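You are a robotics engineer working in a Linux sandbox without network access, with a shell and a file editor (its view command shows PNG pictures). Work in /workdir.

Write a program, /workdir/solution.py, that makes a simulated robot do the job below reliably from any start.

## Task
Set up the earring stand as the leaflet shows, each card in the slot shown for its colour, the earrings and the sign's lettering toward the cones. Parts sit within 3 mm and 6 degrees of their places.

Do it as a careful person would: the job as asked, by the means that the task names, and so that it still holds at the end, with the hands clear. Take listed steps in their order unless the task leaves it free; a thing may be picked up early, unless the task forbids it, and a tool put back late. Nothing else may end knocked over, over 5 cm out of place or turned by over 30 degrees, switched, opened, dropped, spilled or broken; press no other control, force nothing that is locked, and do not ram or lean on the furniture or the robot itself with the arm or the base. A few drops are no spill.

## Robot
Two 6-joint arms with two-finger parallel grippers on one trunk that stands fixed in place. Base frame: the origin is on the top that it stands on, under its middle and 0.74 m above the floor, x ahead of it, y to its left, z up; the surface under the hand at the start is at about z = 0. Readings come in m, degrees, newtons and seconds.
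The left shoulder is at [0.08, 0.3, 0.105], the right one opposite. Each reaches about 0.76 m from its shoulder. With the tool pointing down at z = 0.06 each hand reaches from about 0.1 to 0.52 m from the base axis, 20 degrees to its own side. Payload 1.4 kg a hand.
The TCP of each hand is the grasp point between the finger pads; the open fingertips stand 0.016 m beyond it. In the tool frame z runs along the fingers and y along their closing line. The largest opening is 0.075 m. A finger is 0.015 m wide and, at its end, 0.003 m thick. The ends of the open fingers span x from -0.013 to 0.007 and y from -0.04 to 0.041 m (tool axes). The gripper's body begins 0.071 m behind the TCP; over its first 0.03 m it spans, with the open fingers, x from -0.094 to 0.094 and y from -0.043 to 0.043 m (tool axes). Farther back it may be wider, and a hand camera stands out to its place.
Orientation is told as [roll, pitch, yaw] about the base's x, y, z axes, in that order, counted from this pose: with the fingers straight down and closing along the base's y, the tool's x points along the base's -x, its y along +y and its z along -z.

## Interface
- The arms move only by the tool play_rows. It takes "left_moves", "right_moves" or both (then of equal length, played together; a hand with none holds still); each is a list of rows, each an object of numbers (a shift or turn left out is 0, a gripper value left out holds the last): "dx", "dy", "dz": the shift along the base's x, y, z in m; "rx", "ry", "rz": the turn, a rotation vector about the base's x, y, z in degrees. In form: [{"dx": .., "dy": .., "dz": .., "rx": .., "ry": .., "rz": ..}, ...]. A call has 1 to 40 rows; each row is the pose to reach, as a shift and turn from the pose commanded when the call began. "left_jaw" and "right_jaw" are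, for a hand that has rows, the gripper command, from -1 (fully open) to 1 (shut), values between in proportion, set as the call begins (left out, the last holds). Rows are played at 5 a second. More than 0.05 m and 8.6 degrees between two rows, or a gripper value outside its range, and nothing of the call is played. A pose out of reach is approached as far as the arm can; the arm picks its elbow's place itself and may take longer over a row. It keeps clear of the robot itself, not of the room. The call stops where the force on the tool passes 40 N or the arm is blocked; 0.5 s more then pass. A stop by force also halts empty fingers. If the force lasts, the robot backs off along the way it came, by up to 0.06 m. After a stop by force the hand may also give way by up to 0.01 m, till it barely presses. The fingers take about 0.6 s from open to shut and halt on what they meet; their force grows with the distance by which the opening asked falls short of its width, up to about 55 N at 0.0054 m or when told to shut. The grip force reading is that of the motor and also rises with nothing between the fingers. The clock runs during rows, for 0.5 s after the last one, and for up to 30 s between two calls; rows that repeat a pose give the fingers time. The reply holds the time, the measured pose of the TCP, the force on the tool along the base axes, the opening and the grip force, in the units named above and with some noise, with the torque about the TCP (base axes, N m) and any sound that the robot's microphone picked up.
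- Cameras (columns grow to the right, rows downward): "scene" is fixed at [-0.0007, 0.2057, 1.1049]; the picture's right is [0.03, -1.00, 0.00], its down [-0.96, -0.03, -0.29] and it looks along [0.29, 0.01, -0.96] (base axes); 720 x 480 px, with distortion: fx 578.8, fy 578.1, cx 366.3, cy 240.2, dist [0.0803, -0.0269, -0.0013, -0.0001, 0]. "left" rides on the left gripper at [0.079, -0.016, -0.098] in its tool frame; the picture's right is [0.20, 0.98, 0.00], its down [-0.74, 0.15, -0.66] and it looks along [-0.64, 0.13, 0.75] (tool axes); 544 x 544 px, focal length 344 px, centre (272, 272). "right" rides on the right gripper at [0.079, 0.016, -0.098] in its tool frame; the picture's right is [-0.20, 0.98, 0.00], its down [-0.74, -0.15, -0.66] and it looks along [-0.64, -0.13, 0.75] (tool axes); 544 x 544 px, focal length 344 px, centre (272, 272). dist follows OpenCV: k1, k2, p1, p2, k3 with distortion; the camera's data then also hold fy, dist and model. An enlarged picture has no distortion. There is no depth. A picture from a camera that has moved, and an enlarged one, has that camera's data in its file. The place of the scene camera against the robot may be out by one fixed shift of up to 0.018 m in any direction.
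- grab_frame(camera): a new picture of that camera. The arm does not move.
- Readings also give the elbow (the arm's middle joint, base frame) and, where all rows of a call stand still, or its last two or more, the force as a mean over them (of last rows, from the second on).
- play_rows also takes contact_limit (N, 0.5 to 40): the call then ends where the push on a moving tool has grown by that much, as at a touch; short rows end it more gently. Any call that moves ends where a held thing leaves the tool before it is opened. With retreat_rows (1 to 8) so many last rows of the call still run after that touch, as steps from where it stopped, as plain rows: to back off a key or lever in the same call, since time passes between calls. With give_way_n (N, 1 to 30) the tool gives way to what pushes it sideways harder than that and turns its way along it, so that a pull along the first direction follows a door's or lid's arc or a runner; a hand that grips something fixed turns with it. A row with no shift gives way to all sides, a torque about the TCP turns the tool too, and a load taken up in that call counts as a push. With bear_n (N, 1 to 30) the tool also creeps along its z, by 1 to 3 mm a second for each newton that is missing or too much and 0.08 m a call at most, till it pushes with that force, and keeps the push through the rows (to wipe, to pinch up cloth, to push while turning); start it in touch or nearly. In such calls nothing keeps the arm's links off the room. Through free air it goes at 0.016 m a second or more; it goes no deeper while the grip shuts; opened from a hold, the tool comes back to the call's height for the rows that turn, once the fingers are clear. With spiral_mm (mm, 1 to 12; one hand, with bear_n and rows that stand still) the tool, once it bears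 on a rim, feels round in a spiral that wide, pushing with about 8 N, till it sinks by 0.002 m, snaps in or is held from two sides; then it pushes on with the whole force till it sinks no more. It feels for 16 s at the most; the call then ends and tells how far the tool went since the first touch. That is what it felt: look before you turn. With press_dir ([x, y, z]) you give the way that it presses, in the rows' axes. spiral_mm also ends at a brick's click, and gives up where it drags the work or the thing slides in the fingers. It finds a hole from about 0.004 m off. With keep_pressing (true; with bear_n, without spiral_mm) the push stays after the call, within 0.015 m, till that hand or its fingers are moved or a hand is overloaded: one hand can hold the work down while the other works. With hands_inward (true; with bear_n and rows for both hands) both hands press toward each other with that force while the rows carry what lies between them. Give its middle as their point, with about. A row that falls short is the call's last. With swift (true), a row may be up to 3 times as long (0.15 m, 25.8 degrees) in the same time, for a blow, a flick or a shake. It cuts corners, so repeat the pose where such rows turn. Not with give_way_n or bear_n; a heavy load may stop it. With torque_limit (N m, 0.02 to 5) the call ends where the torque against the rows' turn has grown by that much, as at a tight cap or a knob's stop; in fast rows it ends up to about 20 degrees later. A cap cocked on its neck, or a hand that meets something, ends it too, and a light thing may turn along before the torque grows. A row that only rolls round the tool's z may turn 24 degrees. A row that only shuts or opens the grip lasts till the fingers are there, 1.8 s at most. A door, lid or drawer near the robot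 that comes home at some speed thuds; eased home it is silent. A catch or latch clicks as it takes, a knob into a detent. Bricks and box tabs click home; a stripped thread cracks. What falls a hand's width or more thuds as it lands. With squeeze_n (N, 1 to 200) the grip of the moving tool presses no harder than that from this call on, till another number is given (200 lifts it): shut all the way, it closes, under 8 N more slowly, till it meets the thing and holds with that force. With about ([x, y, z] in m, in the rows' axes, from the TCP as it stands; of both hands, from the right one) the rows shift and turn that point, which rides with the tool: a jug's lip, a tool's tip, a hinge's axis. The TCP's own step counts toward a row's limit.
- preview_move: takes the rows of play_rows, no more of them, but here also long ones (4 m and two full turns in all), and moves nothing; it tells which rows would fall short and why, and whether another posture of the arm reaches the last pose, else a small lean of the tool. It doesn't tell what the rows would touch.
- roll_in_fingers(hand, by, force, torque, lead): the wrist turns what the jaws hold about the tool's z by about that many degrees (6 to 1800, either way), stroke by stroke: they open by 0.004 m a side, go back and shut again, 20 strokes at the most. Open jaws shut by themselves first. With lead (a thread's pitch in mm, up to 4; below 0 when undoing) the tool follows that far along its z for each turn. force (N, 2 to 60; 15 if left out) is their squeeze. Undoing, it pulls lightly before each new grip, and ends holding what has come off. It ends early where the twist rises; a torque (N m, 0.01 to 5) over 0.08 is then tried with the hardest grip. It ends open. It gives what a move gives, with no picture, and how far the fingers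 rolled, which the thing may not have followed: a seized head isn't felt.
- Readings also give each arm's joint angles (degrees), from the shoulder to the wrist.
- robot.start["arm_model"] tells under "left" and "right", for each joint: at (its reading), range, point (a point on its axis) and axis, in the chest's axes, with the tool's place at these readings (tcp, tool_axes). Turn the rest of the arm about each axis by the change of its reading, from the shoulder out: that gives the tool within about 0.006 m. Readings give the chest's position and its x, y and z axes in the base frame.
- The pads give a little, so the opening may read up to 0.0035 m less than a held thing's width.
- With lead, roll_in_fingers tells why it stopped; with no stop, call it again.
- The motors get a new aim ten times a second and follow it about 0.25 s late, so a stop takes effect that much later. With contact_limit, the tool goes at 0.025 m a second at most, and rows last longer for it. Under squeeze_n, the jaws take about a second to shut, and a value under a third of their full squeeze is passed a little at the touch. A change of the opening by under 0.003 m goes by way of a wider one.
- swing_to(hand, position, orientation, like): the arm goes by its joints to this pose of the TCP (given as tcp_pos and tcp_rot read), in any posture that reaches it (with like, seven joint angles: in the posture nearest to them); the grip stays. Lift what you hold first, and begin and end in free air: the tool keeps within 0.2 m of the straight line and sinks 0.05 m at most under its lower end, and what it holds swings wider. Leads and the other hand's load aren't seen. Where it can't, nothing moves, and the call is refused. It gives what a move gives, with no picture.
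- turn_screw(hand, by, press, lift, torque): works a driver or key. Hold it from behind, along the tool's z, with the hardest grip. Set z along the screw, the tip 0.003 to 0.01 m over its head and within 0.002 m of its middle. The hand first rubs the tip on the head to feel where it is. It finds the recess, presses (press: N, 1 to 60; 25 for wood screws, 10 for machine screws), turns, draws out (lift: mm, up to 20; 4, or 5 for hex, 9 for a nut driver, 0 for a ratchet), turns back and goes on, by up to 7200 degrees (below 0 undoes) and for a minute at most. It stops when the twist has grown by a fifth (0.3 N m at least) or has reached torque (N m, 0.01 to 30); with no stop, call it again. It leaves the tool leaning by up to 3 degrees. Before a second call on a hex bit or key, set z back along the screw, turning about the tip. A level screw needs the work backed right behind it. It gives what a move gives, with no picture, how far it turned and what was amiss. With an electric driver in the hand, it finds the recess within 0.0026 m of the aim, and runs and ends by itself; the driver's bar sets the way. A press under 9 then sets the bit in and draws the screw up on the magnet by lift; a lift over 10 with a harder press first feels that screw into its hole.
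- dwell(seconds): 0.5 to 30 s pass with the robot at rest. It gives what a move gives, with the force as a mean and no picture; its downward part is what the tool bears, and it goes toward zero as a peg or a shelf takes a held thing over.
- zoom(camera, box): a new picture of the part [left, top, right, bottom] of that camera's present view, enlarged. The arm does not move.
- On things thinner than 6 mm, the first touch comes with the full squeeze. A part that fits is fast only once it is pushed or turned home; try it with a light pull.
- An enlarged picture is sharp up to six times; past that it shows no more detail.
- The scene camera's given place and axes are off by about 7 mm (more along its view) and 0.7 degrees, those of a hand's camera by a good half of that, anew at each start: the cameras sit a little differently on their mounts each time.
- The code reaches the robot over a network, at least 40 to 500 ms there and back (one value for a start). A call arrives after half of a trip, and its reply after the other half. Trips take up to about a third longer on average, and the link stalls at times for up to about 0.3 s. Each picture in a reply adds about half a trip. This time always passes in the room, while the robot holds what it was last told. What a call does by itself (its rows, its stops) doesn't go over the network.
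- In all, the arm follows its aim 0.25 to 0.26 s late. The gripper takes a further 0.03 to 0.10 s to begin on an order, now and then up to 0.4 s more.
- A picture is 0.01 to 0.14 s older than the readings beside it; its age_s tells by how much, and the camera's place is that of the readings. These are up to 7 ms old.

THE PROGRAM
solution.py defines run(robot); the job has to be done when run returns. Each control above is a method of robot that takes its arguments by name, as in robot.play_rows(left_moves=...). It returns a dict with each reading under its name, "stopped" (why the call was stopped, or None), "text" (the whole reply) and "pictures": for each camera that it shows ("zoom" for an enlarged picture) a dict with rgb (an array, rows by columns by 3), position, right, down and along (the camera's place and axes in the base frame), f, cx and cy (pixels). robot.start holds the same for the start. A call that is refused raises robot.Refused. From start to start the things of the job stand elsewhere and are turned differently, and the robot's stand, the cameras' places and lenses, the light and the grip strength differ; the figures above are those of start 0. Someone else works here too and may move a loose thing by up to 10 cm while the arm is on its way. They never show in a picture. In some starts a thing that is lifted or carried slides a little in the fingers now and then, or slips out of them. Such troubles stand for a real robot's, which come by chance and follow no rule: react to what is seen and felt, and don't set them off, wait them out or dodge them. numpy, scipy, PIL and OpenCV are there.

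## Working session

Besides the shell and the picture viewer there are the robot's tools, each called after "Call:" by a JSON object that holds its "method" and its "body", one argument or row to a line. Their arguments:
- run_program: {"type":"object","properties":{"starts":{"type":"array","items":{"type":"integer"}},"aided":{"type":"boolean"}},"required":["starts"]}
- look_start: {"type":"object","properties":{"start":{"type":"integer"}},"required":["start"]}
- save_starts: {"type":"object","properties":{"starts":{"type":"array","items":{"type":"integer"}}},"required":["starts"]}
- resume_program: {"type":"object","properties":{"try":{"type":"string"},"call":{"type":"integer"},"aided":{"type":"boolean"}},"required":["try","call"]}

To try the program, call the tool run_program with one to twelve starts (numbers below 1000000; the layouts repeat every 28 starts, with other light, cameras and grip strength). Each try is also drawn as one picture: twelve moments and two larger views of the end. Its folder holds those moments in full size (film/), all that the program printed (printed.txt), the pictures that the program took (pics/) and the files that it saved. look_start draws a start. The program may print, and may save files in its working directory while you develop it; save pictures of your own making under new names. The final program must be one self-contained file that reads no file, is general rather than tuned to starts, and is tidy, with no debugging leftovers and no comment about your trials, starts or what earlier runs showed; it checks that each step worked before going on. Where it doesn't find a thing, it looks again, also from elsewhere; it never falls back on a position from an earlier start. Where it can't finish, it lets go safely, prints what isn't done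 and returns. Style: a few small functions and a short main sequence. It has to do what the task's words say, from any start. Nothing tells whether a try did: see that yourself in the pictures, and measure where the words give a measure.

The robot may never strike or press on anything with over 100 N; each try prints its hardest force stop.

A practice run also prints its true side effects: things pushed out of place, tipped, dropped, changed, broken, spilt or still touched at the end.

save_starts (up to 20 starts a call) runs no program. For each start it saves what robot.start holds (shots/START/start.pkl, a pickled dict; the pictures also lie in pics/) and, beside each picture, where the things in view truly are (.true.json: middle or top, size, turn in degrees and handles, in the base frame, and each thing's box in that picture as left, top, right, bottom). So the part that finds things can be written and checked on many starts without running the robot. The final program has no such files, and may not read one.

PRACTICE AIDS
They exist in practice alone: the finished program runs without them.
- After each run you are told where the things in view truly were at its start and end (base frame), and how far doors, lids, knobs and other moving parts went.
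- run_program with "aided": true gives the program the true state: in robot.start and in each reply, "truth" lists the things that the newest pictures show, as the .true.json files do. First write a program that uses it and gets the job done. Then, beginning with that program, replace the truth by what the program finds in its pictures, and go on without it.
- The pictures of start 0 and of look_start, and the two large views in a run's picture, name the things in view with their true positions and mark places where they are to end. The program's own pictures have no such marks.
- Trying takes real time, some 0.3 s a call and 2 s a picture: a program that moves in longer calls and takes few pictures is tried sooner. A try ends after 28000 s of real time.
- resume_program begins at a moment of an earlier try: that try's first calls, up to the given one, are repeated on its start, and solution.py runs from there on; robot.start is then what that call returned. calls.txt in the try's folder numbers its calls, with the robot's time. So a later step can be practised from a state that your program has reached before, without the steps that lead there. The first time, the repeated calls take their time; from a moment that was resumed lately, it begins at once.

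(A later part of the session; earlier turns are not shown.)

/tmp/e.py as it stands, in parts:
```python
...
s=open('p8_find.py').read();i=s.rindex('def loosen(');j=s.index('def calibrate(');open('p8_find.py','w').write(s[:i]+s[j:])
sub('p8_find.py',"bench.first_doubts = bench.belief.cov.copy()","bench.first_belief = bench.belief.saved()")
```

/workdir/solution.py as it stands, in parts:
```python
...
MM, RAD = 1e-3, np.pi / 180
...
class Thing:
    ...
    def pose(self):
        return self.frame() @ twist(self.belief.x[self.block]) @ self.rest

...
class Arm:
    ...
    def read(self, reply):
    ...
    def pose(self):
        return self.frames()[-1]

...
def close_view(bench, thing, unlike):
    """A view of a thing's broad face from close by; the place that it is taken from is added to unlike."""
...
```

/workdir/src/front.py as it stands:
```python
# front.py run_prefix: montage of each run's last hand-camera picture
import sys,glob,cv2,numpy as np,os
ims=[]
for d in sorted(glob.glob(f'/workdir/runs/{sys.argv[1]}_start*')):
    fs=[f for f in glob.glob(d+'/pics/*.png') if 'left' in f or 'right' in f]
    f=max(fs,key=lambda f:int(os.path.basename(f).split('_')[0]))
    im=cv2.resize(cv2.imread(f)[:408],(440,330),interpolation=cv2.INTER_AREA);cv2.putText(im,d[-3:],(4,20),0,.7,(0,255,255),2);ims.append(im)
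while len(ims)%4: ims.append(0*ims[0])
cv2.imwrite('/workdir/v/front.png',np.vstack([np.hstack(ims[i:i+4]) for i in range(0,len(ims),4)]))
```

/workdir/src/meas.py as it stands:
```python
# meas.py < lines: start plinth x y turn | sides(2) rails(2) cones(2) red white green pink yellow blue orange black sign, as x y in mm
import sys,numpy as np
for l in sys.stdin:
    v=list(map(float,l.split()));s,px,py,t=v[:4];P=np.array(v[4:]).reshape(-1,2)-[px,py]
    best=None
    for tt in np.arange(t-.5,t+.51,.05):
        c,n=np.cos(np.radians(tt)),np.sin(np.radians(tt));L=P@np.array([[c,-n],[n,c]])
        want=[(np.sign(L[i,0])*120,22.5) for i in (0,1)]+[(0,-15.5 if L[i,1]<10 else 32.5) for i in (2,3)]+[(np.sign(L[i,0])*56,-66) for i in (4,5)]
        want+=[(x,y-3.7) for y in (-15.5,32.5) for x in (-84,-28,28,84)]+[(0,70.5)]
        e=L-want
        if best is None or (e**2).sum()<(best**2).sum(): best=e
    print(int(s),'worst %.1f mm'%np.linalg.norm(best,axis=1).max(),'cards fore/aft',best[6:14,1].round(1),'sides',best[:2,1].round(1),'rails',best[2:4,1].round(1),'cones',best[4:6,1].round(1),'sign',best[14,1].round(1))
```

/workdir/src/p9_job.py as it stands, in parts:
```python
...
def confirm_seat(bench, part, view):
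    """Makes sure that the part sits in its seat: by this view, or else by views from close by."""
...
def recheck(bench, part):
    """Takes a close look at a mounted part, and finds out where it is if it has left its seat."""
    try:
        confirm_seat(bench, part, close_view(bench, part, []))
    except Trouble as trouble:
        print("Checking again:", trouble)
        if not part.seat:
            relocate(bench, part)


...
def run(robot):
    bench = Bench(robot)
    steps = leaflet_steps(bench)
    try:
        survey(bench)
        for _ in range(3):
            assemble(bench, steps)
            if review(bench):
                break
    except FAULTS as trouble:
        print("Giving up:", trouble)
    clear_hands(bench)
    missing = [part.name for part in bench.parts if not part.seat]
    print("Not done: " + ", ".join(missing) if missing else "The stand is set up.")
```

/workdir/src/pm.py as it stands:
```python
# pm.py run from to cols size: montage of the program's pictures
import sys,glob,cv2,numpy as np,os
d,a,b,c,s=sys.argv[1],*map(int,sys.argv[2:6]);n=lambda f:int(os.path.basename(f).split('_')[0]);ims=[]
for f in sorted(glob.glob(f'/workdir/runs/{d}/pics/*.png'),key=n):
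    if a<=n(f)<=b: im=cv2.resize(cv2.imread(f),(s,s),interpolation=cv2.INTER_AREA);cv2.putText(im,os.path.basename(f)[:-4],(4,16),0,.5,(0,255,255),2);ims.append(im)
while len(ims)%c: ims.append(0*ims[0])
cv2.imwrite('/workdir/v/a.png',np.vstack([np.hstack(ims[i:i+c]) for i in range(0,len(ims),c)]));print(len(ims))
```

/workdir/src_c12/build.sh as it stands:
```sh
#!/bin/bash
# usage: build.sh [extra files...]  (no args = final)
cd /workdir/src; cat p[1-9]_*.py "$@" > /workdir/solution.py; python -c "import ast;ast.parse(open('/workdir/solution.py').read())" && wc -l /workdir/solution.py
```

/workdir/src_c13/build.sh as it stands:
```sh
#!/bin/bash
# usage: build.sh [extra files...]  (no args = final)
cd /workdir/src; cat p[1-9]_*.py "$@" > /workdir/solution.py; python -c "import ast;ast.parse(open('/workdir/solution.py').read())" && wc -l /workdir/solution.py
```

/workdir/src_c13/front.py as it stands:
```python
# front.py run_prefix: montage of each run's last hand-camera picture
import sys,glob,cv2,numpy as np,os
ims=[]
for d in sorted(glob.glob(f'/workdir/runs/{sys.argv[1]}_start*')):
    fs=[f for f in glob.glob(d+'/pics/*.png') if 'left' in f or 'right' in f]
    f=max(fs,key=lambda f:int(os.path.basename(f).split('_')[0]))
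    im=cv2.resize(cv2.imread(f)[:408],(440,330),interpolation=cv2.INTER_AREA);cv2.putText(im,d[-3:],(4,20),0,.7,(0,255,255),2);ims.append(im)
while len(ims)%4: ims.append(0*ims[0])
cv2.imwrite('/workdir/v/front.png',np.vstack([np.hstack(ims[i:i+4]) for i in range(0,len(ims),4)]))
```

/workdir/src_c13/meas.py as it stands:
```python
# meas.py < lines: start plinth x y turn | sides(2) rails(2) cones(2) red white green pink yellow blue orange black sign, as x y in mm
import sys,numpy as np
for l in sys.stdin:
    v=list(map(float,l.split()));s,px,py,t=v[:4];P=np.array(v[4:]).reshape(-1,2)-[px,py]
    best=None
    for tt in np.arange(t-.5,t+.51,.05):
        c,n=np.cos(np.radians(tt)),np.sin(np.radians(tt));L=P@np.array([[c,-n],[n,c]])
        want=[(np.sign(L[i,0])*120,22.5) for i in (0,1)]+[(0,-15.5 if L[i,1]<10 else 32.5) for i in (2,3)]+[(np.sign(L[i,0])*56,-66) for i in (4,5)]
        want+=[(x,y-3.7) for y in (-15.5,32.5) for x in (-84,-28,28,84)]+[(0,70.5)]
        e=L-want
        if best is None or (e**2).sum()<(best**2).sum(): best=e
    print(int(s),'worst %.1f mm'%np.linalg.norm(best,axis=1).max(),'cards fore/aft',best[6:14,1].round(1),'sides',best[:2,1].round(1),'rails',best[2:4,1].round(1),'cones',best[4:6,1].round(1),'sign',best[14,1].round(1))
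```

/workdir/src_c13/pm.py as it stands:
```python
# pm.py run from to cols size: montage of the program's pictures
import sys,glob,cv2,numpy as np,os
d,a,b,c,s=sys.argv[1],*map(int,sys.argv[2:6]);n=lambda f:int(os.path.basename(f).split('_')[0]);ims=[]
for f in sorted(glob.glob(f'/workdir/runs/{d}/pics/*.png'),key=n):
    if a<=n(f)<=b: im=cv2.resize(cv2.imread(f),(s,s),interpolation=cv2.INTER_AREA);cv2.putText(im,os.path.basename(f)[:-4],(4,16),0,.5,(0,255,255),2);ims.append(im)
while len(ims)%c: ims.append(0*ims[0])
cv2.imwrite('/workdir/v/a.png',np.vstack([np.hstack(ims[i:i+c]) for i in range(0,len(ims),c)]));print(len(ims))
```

```bash
cd /workdir; cp solution.py final_c.py; export OMP_NUM_THREADS=1; python src/meas.py <<'E'
292 302 131 -93 318 10 331 249 334 129 286 132 239 191 233 78 286 217 283 161 280 104 277 49 333 213 330 156 328 101 325 46 372 127
293 304 240 -90 327 120 327 360 336 240 288 241 238 184 238 296 284 325 283 269 283 213 284 157 331 324 332 268 331 212 332 155 375 241
294 319 54 -90 342 -66 341 174 303 54 351 54 253 -3 252 109 298 138 298 82 298 26 299 -30 346 139 346 82 346 27 351 -30 389 54
295 306 82 10 421 124 184 84 301 114 309 67 372 26 261 7 227 48 282 57 337 67 393 76 218 95 274 105 329 114 384 123 294 152
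296 251 -79 20 357 -17 131 -98 240 -49 256 -94 327 -122 221 -159 178 -126 232 -107 283 -89 337 -69 163 -81 216 -62 268 -44 322 -24 227 -12
297 284 203 173 162 195 400 166 280 171 286 218 348 262 237 276 370 212 315 219 259 226 203 233 365 165 308 172 253 179 198 187 275 133
298 328 137 -97 337 15 365 253 313 139 360 133 257 89 270 200 318 223 311 166 305 112 299 56 365 218 359 162 353 106 346 50 398 128
299 304 240 -90 326 120 327 360 336 240 288 240 238 296 238 184 283 324 284 267 283 212 283 156 332 324 332 268 331 212 331 156 374 240
300 339 293 -179 220 267 460 273 340 261 338 309 281 357 394 360 422 315 366 314 311 312 255 311 424 267 368 266 312 265 256 263 340 222
301 247 50 21 127 29 351 115 235 81 252 36 322 8 218 -32 176 1 228 21 281 42 333 62 158 46 210 66 263 87 315 106 221 116
302 236 -57 84 200 -173 226 65 251 -59 203 -53 307 -8 295 -119 246 -142 252 -87 258 -32 265 24 199 -137 206 -82 211 -25 218 30 165 -49
303 337 138 146 423 51 225 187 346 150 319 111 328 224 421 161 418 107 371 139 326 170 280 202 391 67 344 99 299 130 252 162 298 79
E
python src/front.py 033; python src/pm.py 033_start294 400 700 12 150
```

```text
292 worst 2.7 mm cards fore/aft [-1.4 -1.4 -1.3 -1.3 -2.3 -2.2 -1.2 -1.2] sides [0.  0.1] rails [-0.4 -0.5] cones [-0.2 -0. ] sign -0.4
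293 worst 2.1 mm cards fore/aft [-0.8 -1.8 -1.8 -0.8 -1.8 -0.8 -1.8 -0.8] sides [0.5 0.5] rails [-0.5 -0.5] cones [ 0. -0.] sign 0.5
294 worst 2.5 mm cards fore/aft [-1.1 -1.6 -2.  -1.5 -1.1 -1.6 -2.   2.5] sides [-0.5  0.5] rails [-0.5 -0.5] cones [-0.5 -0.5] sign -0.5
295 worst 1.5 mm cards fore/aft [-1.1 -1.4 -0.8 -1.2 -1.3 -0.8 -1.1 -1.4] sides [-0.3 -0.2] rails [-0.1  0.2] cones [-0.2 -0.4] sign 0.5
296 worst 1.6 mm cards fore/aft [-0.5 -0.8 -1.  -0.3 -1.1 -1.  -1.6 -0.9] sides [ 0.2 -0. ] rails [-0.5 -0.3] cones [-0.1  0.7] sign 0.7
297 worst 2.3 mm cards fore/aft [-0.4 -0.5 -0.5 -0.5 -1.2 -1.  -1.1 -2.2] sides [ 0.6 -0.2] rails [-0.3  0.4] cones [-0.5 -0.6] sign 0.1
298 worst 1.6 mm cards fore/aft [-0.7 -1.  -0.8 -0.2 -1.4 -0.9 -0.4 -0.8] sides [0.6 0.8] rails [ 0.4 -0.3] cones [1.  1.1] sign 0.1
299 worst 2.0 mm cards fore/aft [-2.  -0.9 -1.7 -1.6 -1.  -0.9 -1.7 -1.6] sides [-0.2  0.2] rails [-0.5 -0.5] cones [-0.1  0.1] sign -0.5
300 worst 1.5 mm cards fore/aft [-0.8 -1.1 -0.5 -0.8 -0.7 -1.1 -1.5 -0.8] sides [0.6 0.5] rails [-0.5 -0.5] cones [0.6 0.4] sign 0.5
301 worst 1.1 mm cards fore/aft [-1.  -1.  -0.5 -0.5 -0.6 -0.6 -0.  -1. ] sides [1.  0.8] rails [0.7 0.6] cones [-0.1 -0.1] sign 0.4
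302 worst 1.8 mm cards fore/aft [-0.1 -0.   0.1 -0.7 -0.9 -1.7 -0.4 -1.3] sides [0.4 0.9] rails [0.4 0.7] cones [0.9 0.5] sign 0.9
303 worst 1.7 mm cards fore/aft [-0.9 -0.8 -1.  -1.5 -0.7 -0.6 -0.8 -0.7] sides [0.8 0.2] rails [ 0.5 -0.1] cones [ 0.1 -0.4] sign 0.2
84
```

View /workdir/v/front.png

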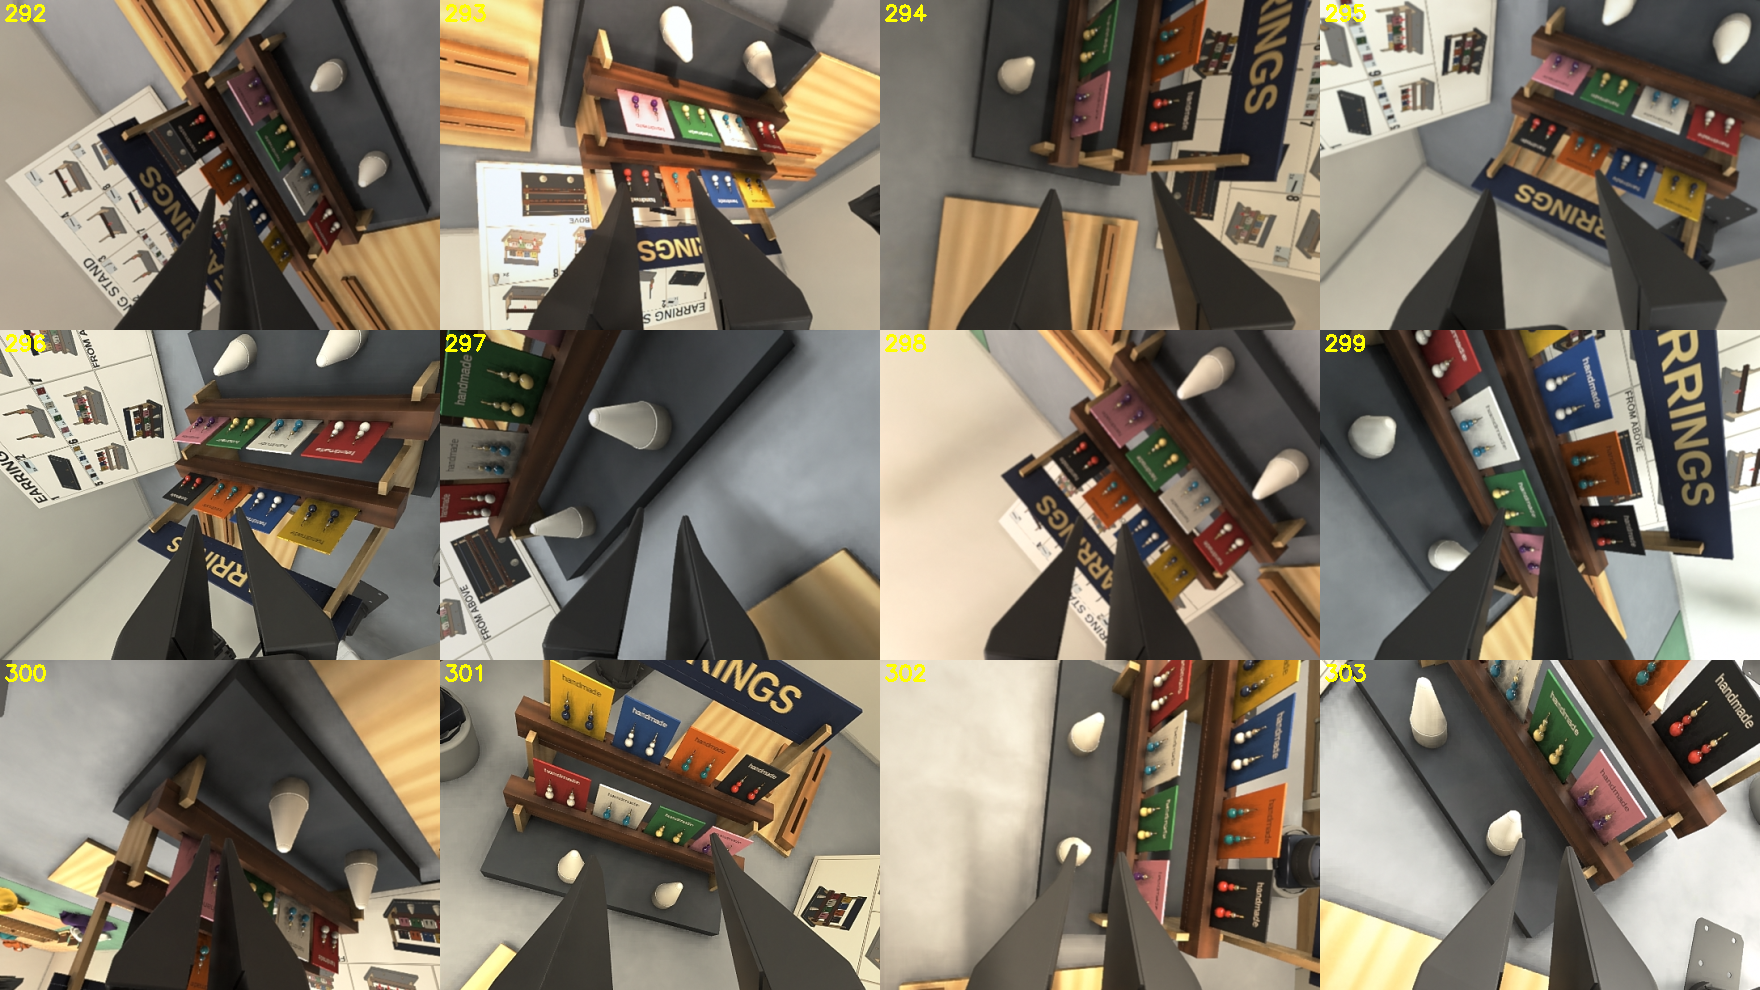

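View /workdir/v/a.png

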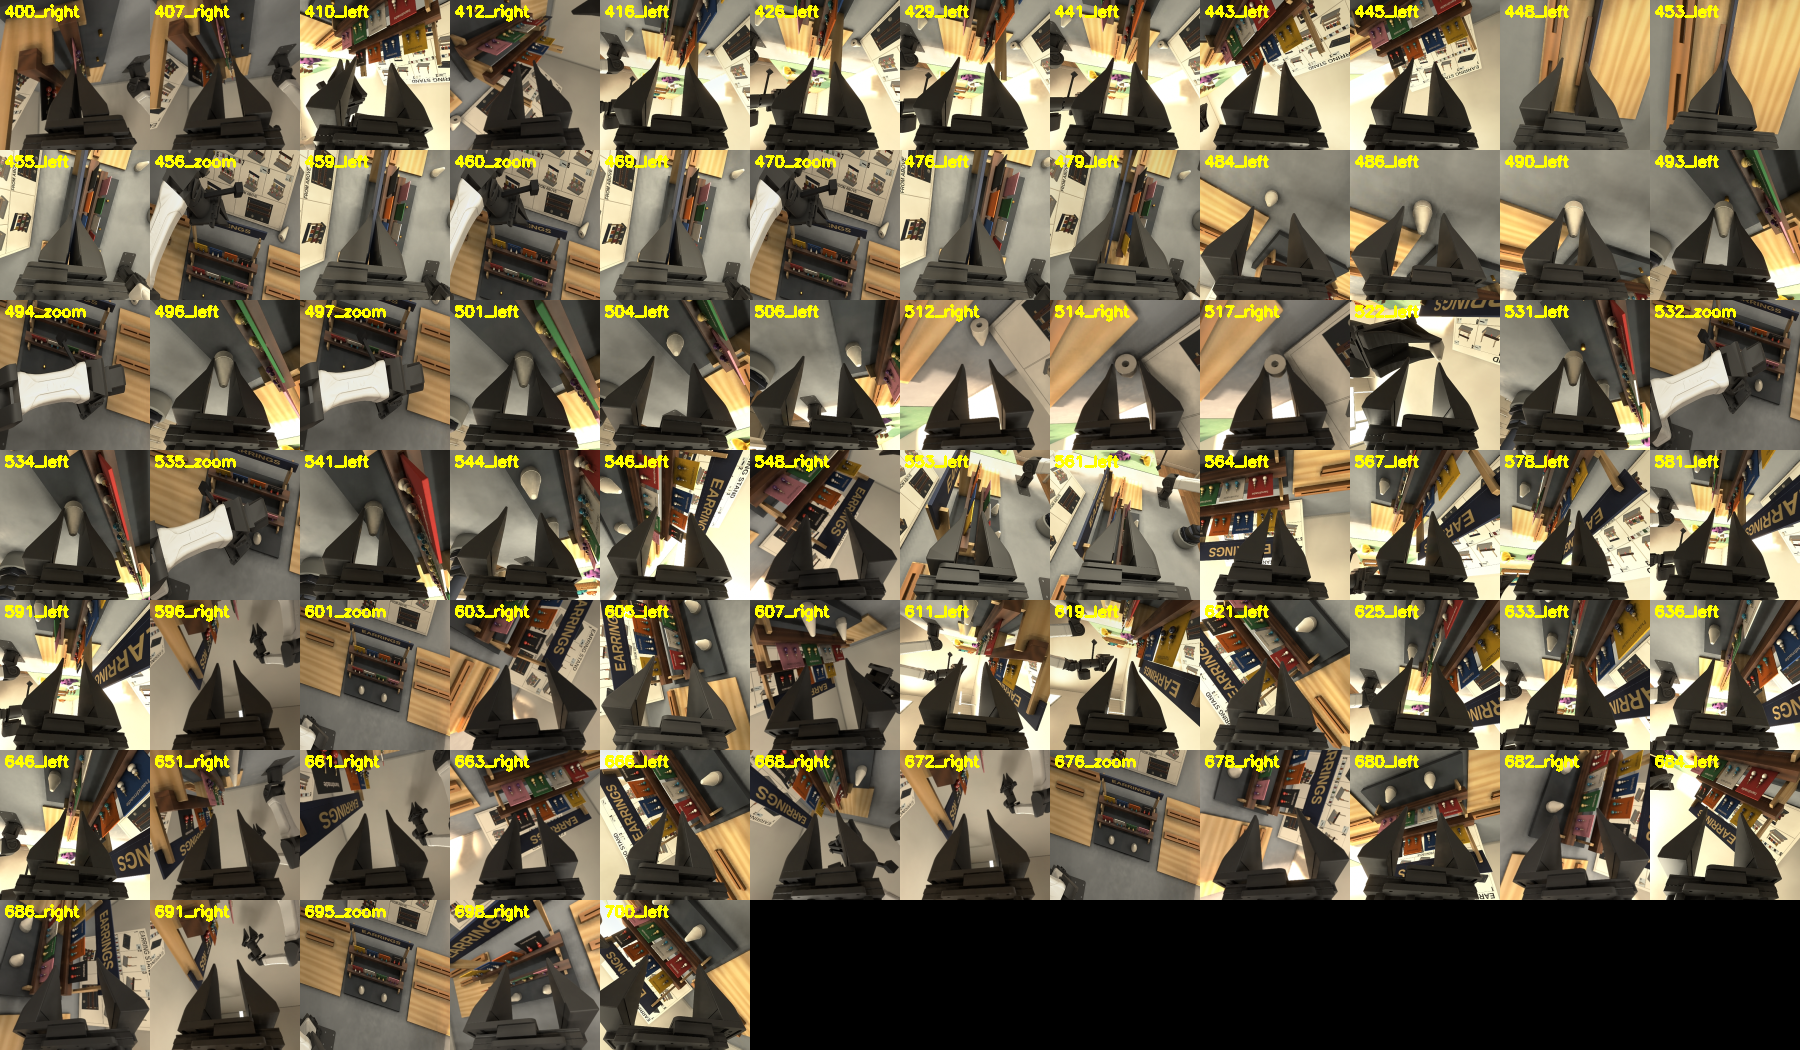

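```bash
cd /workdir; cmp solution.py final_c.py && echo same; grep -n -E "trusted|failures" src/p[1-9]*.py | cut -c1-220; grep -n "def pose_costs" -A26 src/p5_plan.py | cut -c1-200; export OMP_NUM_THREADS=1; python - <<'E'
import cv2,numpy as np
d='/workdir/runs/033_start294/pics/'
ims=[cv2.resize(cv2.imread(d+n+'.png'),(400,400)) for n in ('548_right','596_right','651_right','661_right','663_right','672_right','691_right','698_right')]
cv2.imwrite('/workdir/v/black294.png',np.vstack([np.hstack(ims[:4]),np.hstack(ims[4:])]))
E
```

```text
same
src/p5_plan.py:226:               for hand, pose in part.failures if hand is arm)
src/p6_bench.py:110:        thing.seat, thing.slots, thing.failures, thing.trusted, thing.fallen = None, [], [], False, False
src/p8_find.py:27:        return [thing.kind.play] + [(3, 3, 6, 4, 4, 2)] * bool(thing.seat or thing.failures)
src/p9_job.py:17:    least = 0.45 * (not thing.trusted) if thing.parent else 0.1 if thing.trusted else GOOD_MATCH
src/p9_job.py:31:    if match is None or arm.opening < 0.0005 and match.get(part, 1) < 0.25 + 0.2 * bool(part.failures and arm.opening < 0.00025):
src/p9_job.py:57:    part.trusted, part.slots = False, [part.pose()] * bool(part.parent and part.parent not in bench.arms)
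src/p9_job.py:205:            look(*[part] * bool(attempt or part is bench.sign and part.failures))
src/p9_job.py:261:    bench.plinth.trusted = False
src/p9_job.py:293:        thing.trusted = inspect(bench, thing, 1 + bool(fallen)) and (fallen or norm(thing.middle() - thing.last) < 0.005)
src/p9_job.py:294:        if thing.trusted:
src/p9_job.py:347:    if len(part.failures) == 3 and not any(arm.load for arm in bench.arms):
src/p9_job.py:359:    for part, seats in held or sorted(options, key=lambda option: len(option[0].failures)):
src/p9_job.py:384:        part.failures += [(step.arm, step.grip.pose)] if step else []
183:def pose_costs(bench, arm, part, grip, poses, rise):
184-    """How awkward it is to hold the part at these poses by these grips and to raise it from there."""
185-    tools = poses @ grip.pose
186-    q = arm.solve(np.array([tools, shift(z=rise) @ tools, tools @ shift(z=-0.04)]))
187-    room = np.minimum(joint_room(q), np.nan_to_num(q[..., 2]) - 22)
188-    costs = np.where(room[:2].min(0) > 2, np.clip(12 - room[:2].min(0), 0, None) / 4 + (room[2] < 2), np.inf)
189-    clearance = gauge(bench, arm, skip=(part, bench.other(arm)))
190-    for which, weight in ((0, 1), (1, 0.5), (2, 0.5)):
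191-        k = np.flatnonzero(np.isfinite(costs) & (room[which] > 0))
192-        if len(k):
193-            gaps = clearance(q[which, k], grip.width[k] + 0.008)
194-            if not which:
195-                shut = clearance(q[0, k], grip.width[k])
196-                gaps = np.minimum(gaps, shut - 0.0015 * (shut < gaps - 0.0005))
197-            costs[k] += weight * np.clip(0.014 - gaps, 0, None) / 0.006
198-            costs[k[gaps < 0.0015]] += 3 if which == 2 else np.inf
199-    return costs
200-
201-
202-def sight_costs(arm, part, grip):
203-    """How badly the hand's own camera sees the part's mating points with these grips."""
204-    points = apply(inv(grip.pose @ arm.camera.pivot), part.kind.mates)
205-    slopes = points[..., :2] / np.maximum(points[..., 2:], 1e-3)
206-    return 1.5 * ((abs(slopes) > 0.72).any(-1) | (slopes[..., 1] > 0.25)).mean(-1)
207-
208-
209-def seat_costs(bench, arm, part, grip, seats):
```

View /workdir/v/black294.png

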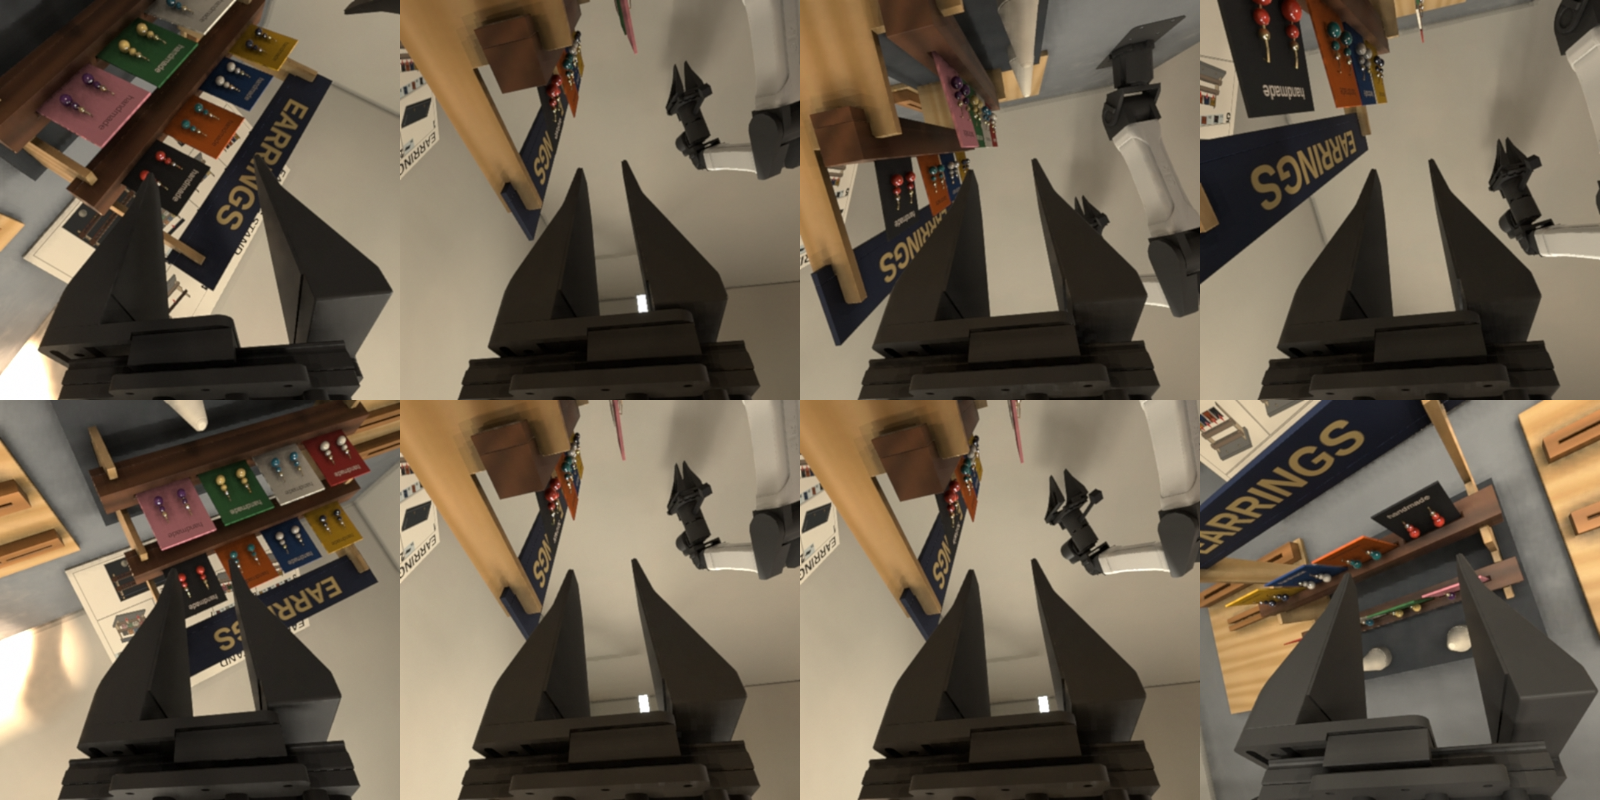

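```bash
cd /workdir/src; export OMP_NUM_THREADS=1; python - <<'E'
p='p9_job.py';s=open(p).read()
a='''        confirm_seat(bench, part, close_view(bench, part, []))
    except Trouble as trouble:'''
b='''        confirm_seat(bench, part, close_view(bench, part, []))
        part.trusted = True
    except Trouble as trouble:'''
assert s.count(a)==1;s=s.replace(a,b)
a='''    missing = [part.name for part in bench.parts if not part.seat]
'''
b=a+'''    missing += [card.name + " (still leans)" for card in bench.cards.values() if card.seat and abs(card.pose()[2, 1]) > 5 * RAD]
'''
assert s.count(a)==1;s=s.replace(a,b)
open(p,'w').write(s)
E
grep -n "\.cards\b" p6_bench.py | head -3; ./build.sh; timeout 90 python t4.py 19 2>&1 | tail -3; ./build.sh; diff ../final_c.py ../solution.py
```

```text
103:        self.cards = {colour: self.add(colour + " card", shape, [], kind) for colour, shape in CARDS.items()}
119:        for card, place in zip(self.cards.values(), box(CARD_X, (-5, 75), [12]) * MM):
2373 /workdir/solution.py
The stand is set up.
19 25 2086 227 sid:inf sid:l1 sid:l1 rai:l3 rai:l2 yel:rl17 blu:r3 ora:l6 bla:r7 bla:r7 red:l5 whi:l3 gre:r5 pin:r1 sig:lr9 con:r4 con:l3
2373 /workdir/solution.py
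2168a2169
>         part.trusted = True
2370a2372
>     missing += [card.name + " (still leans)" for card in bench.cards.values() if card.seat and abs(card.pose()[2, 1]) > 5 * RAD]
```

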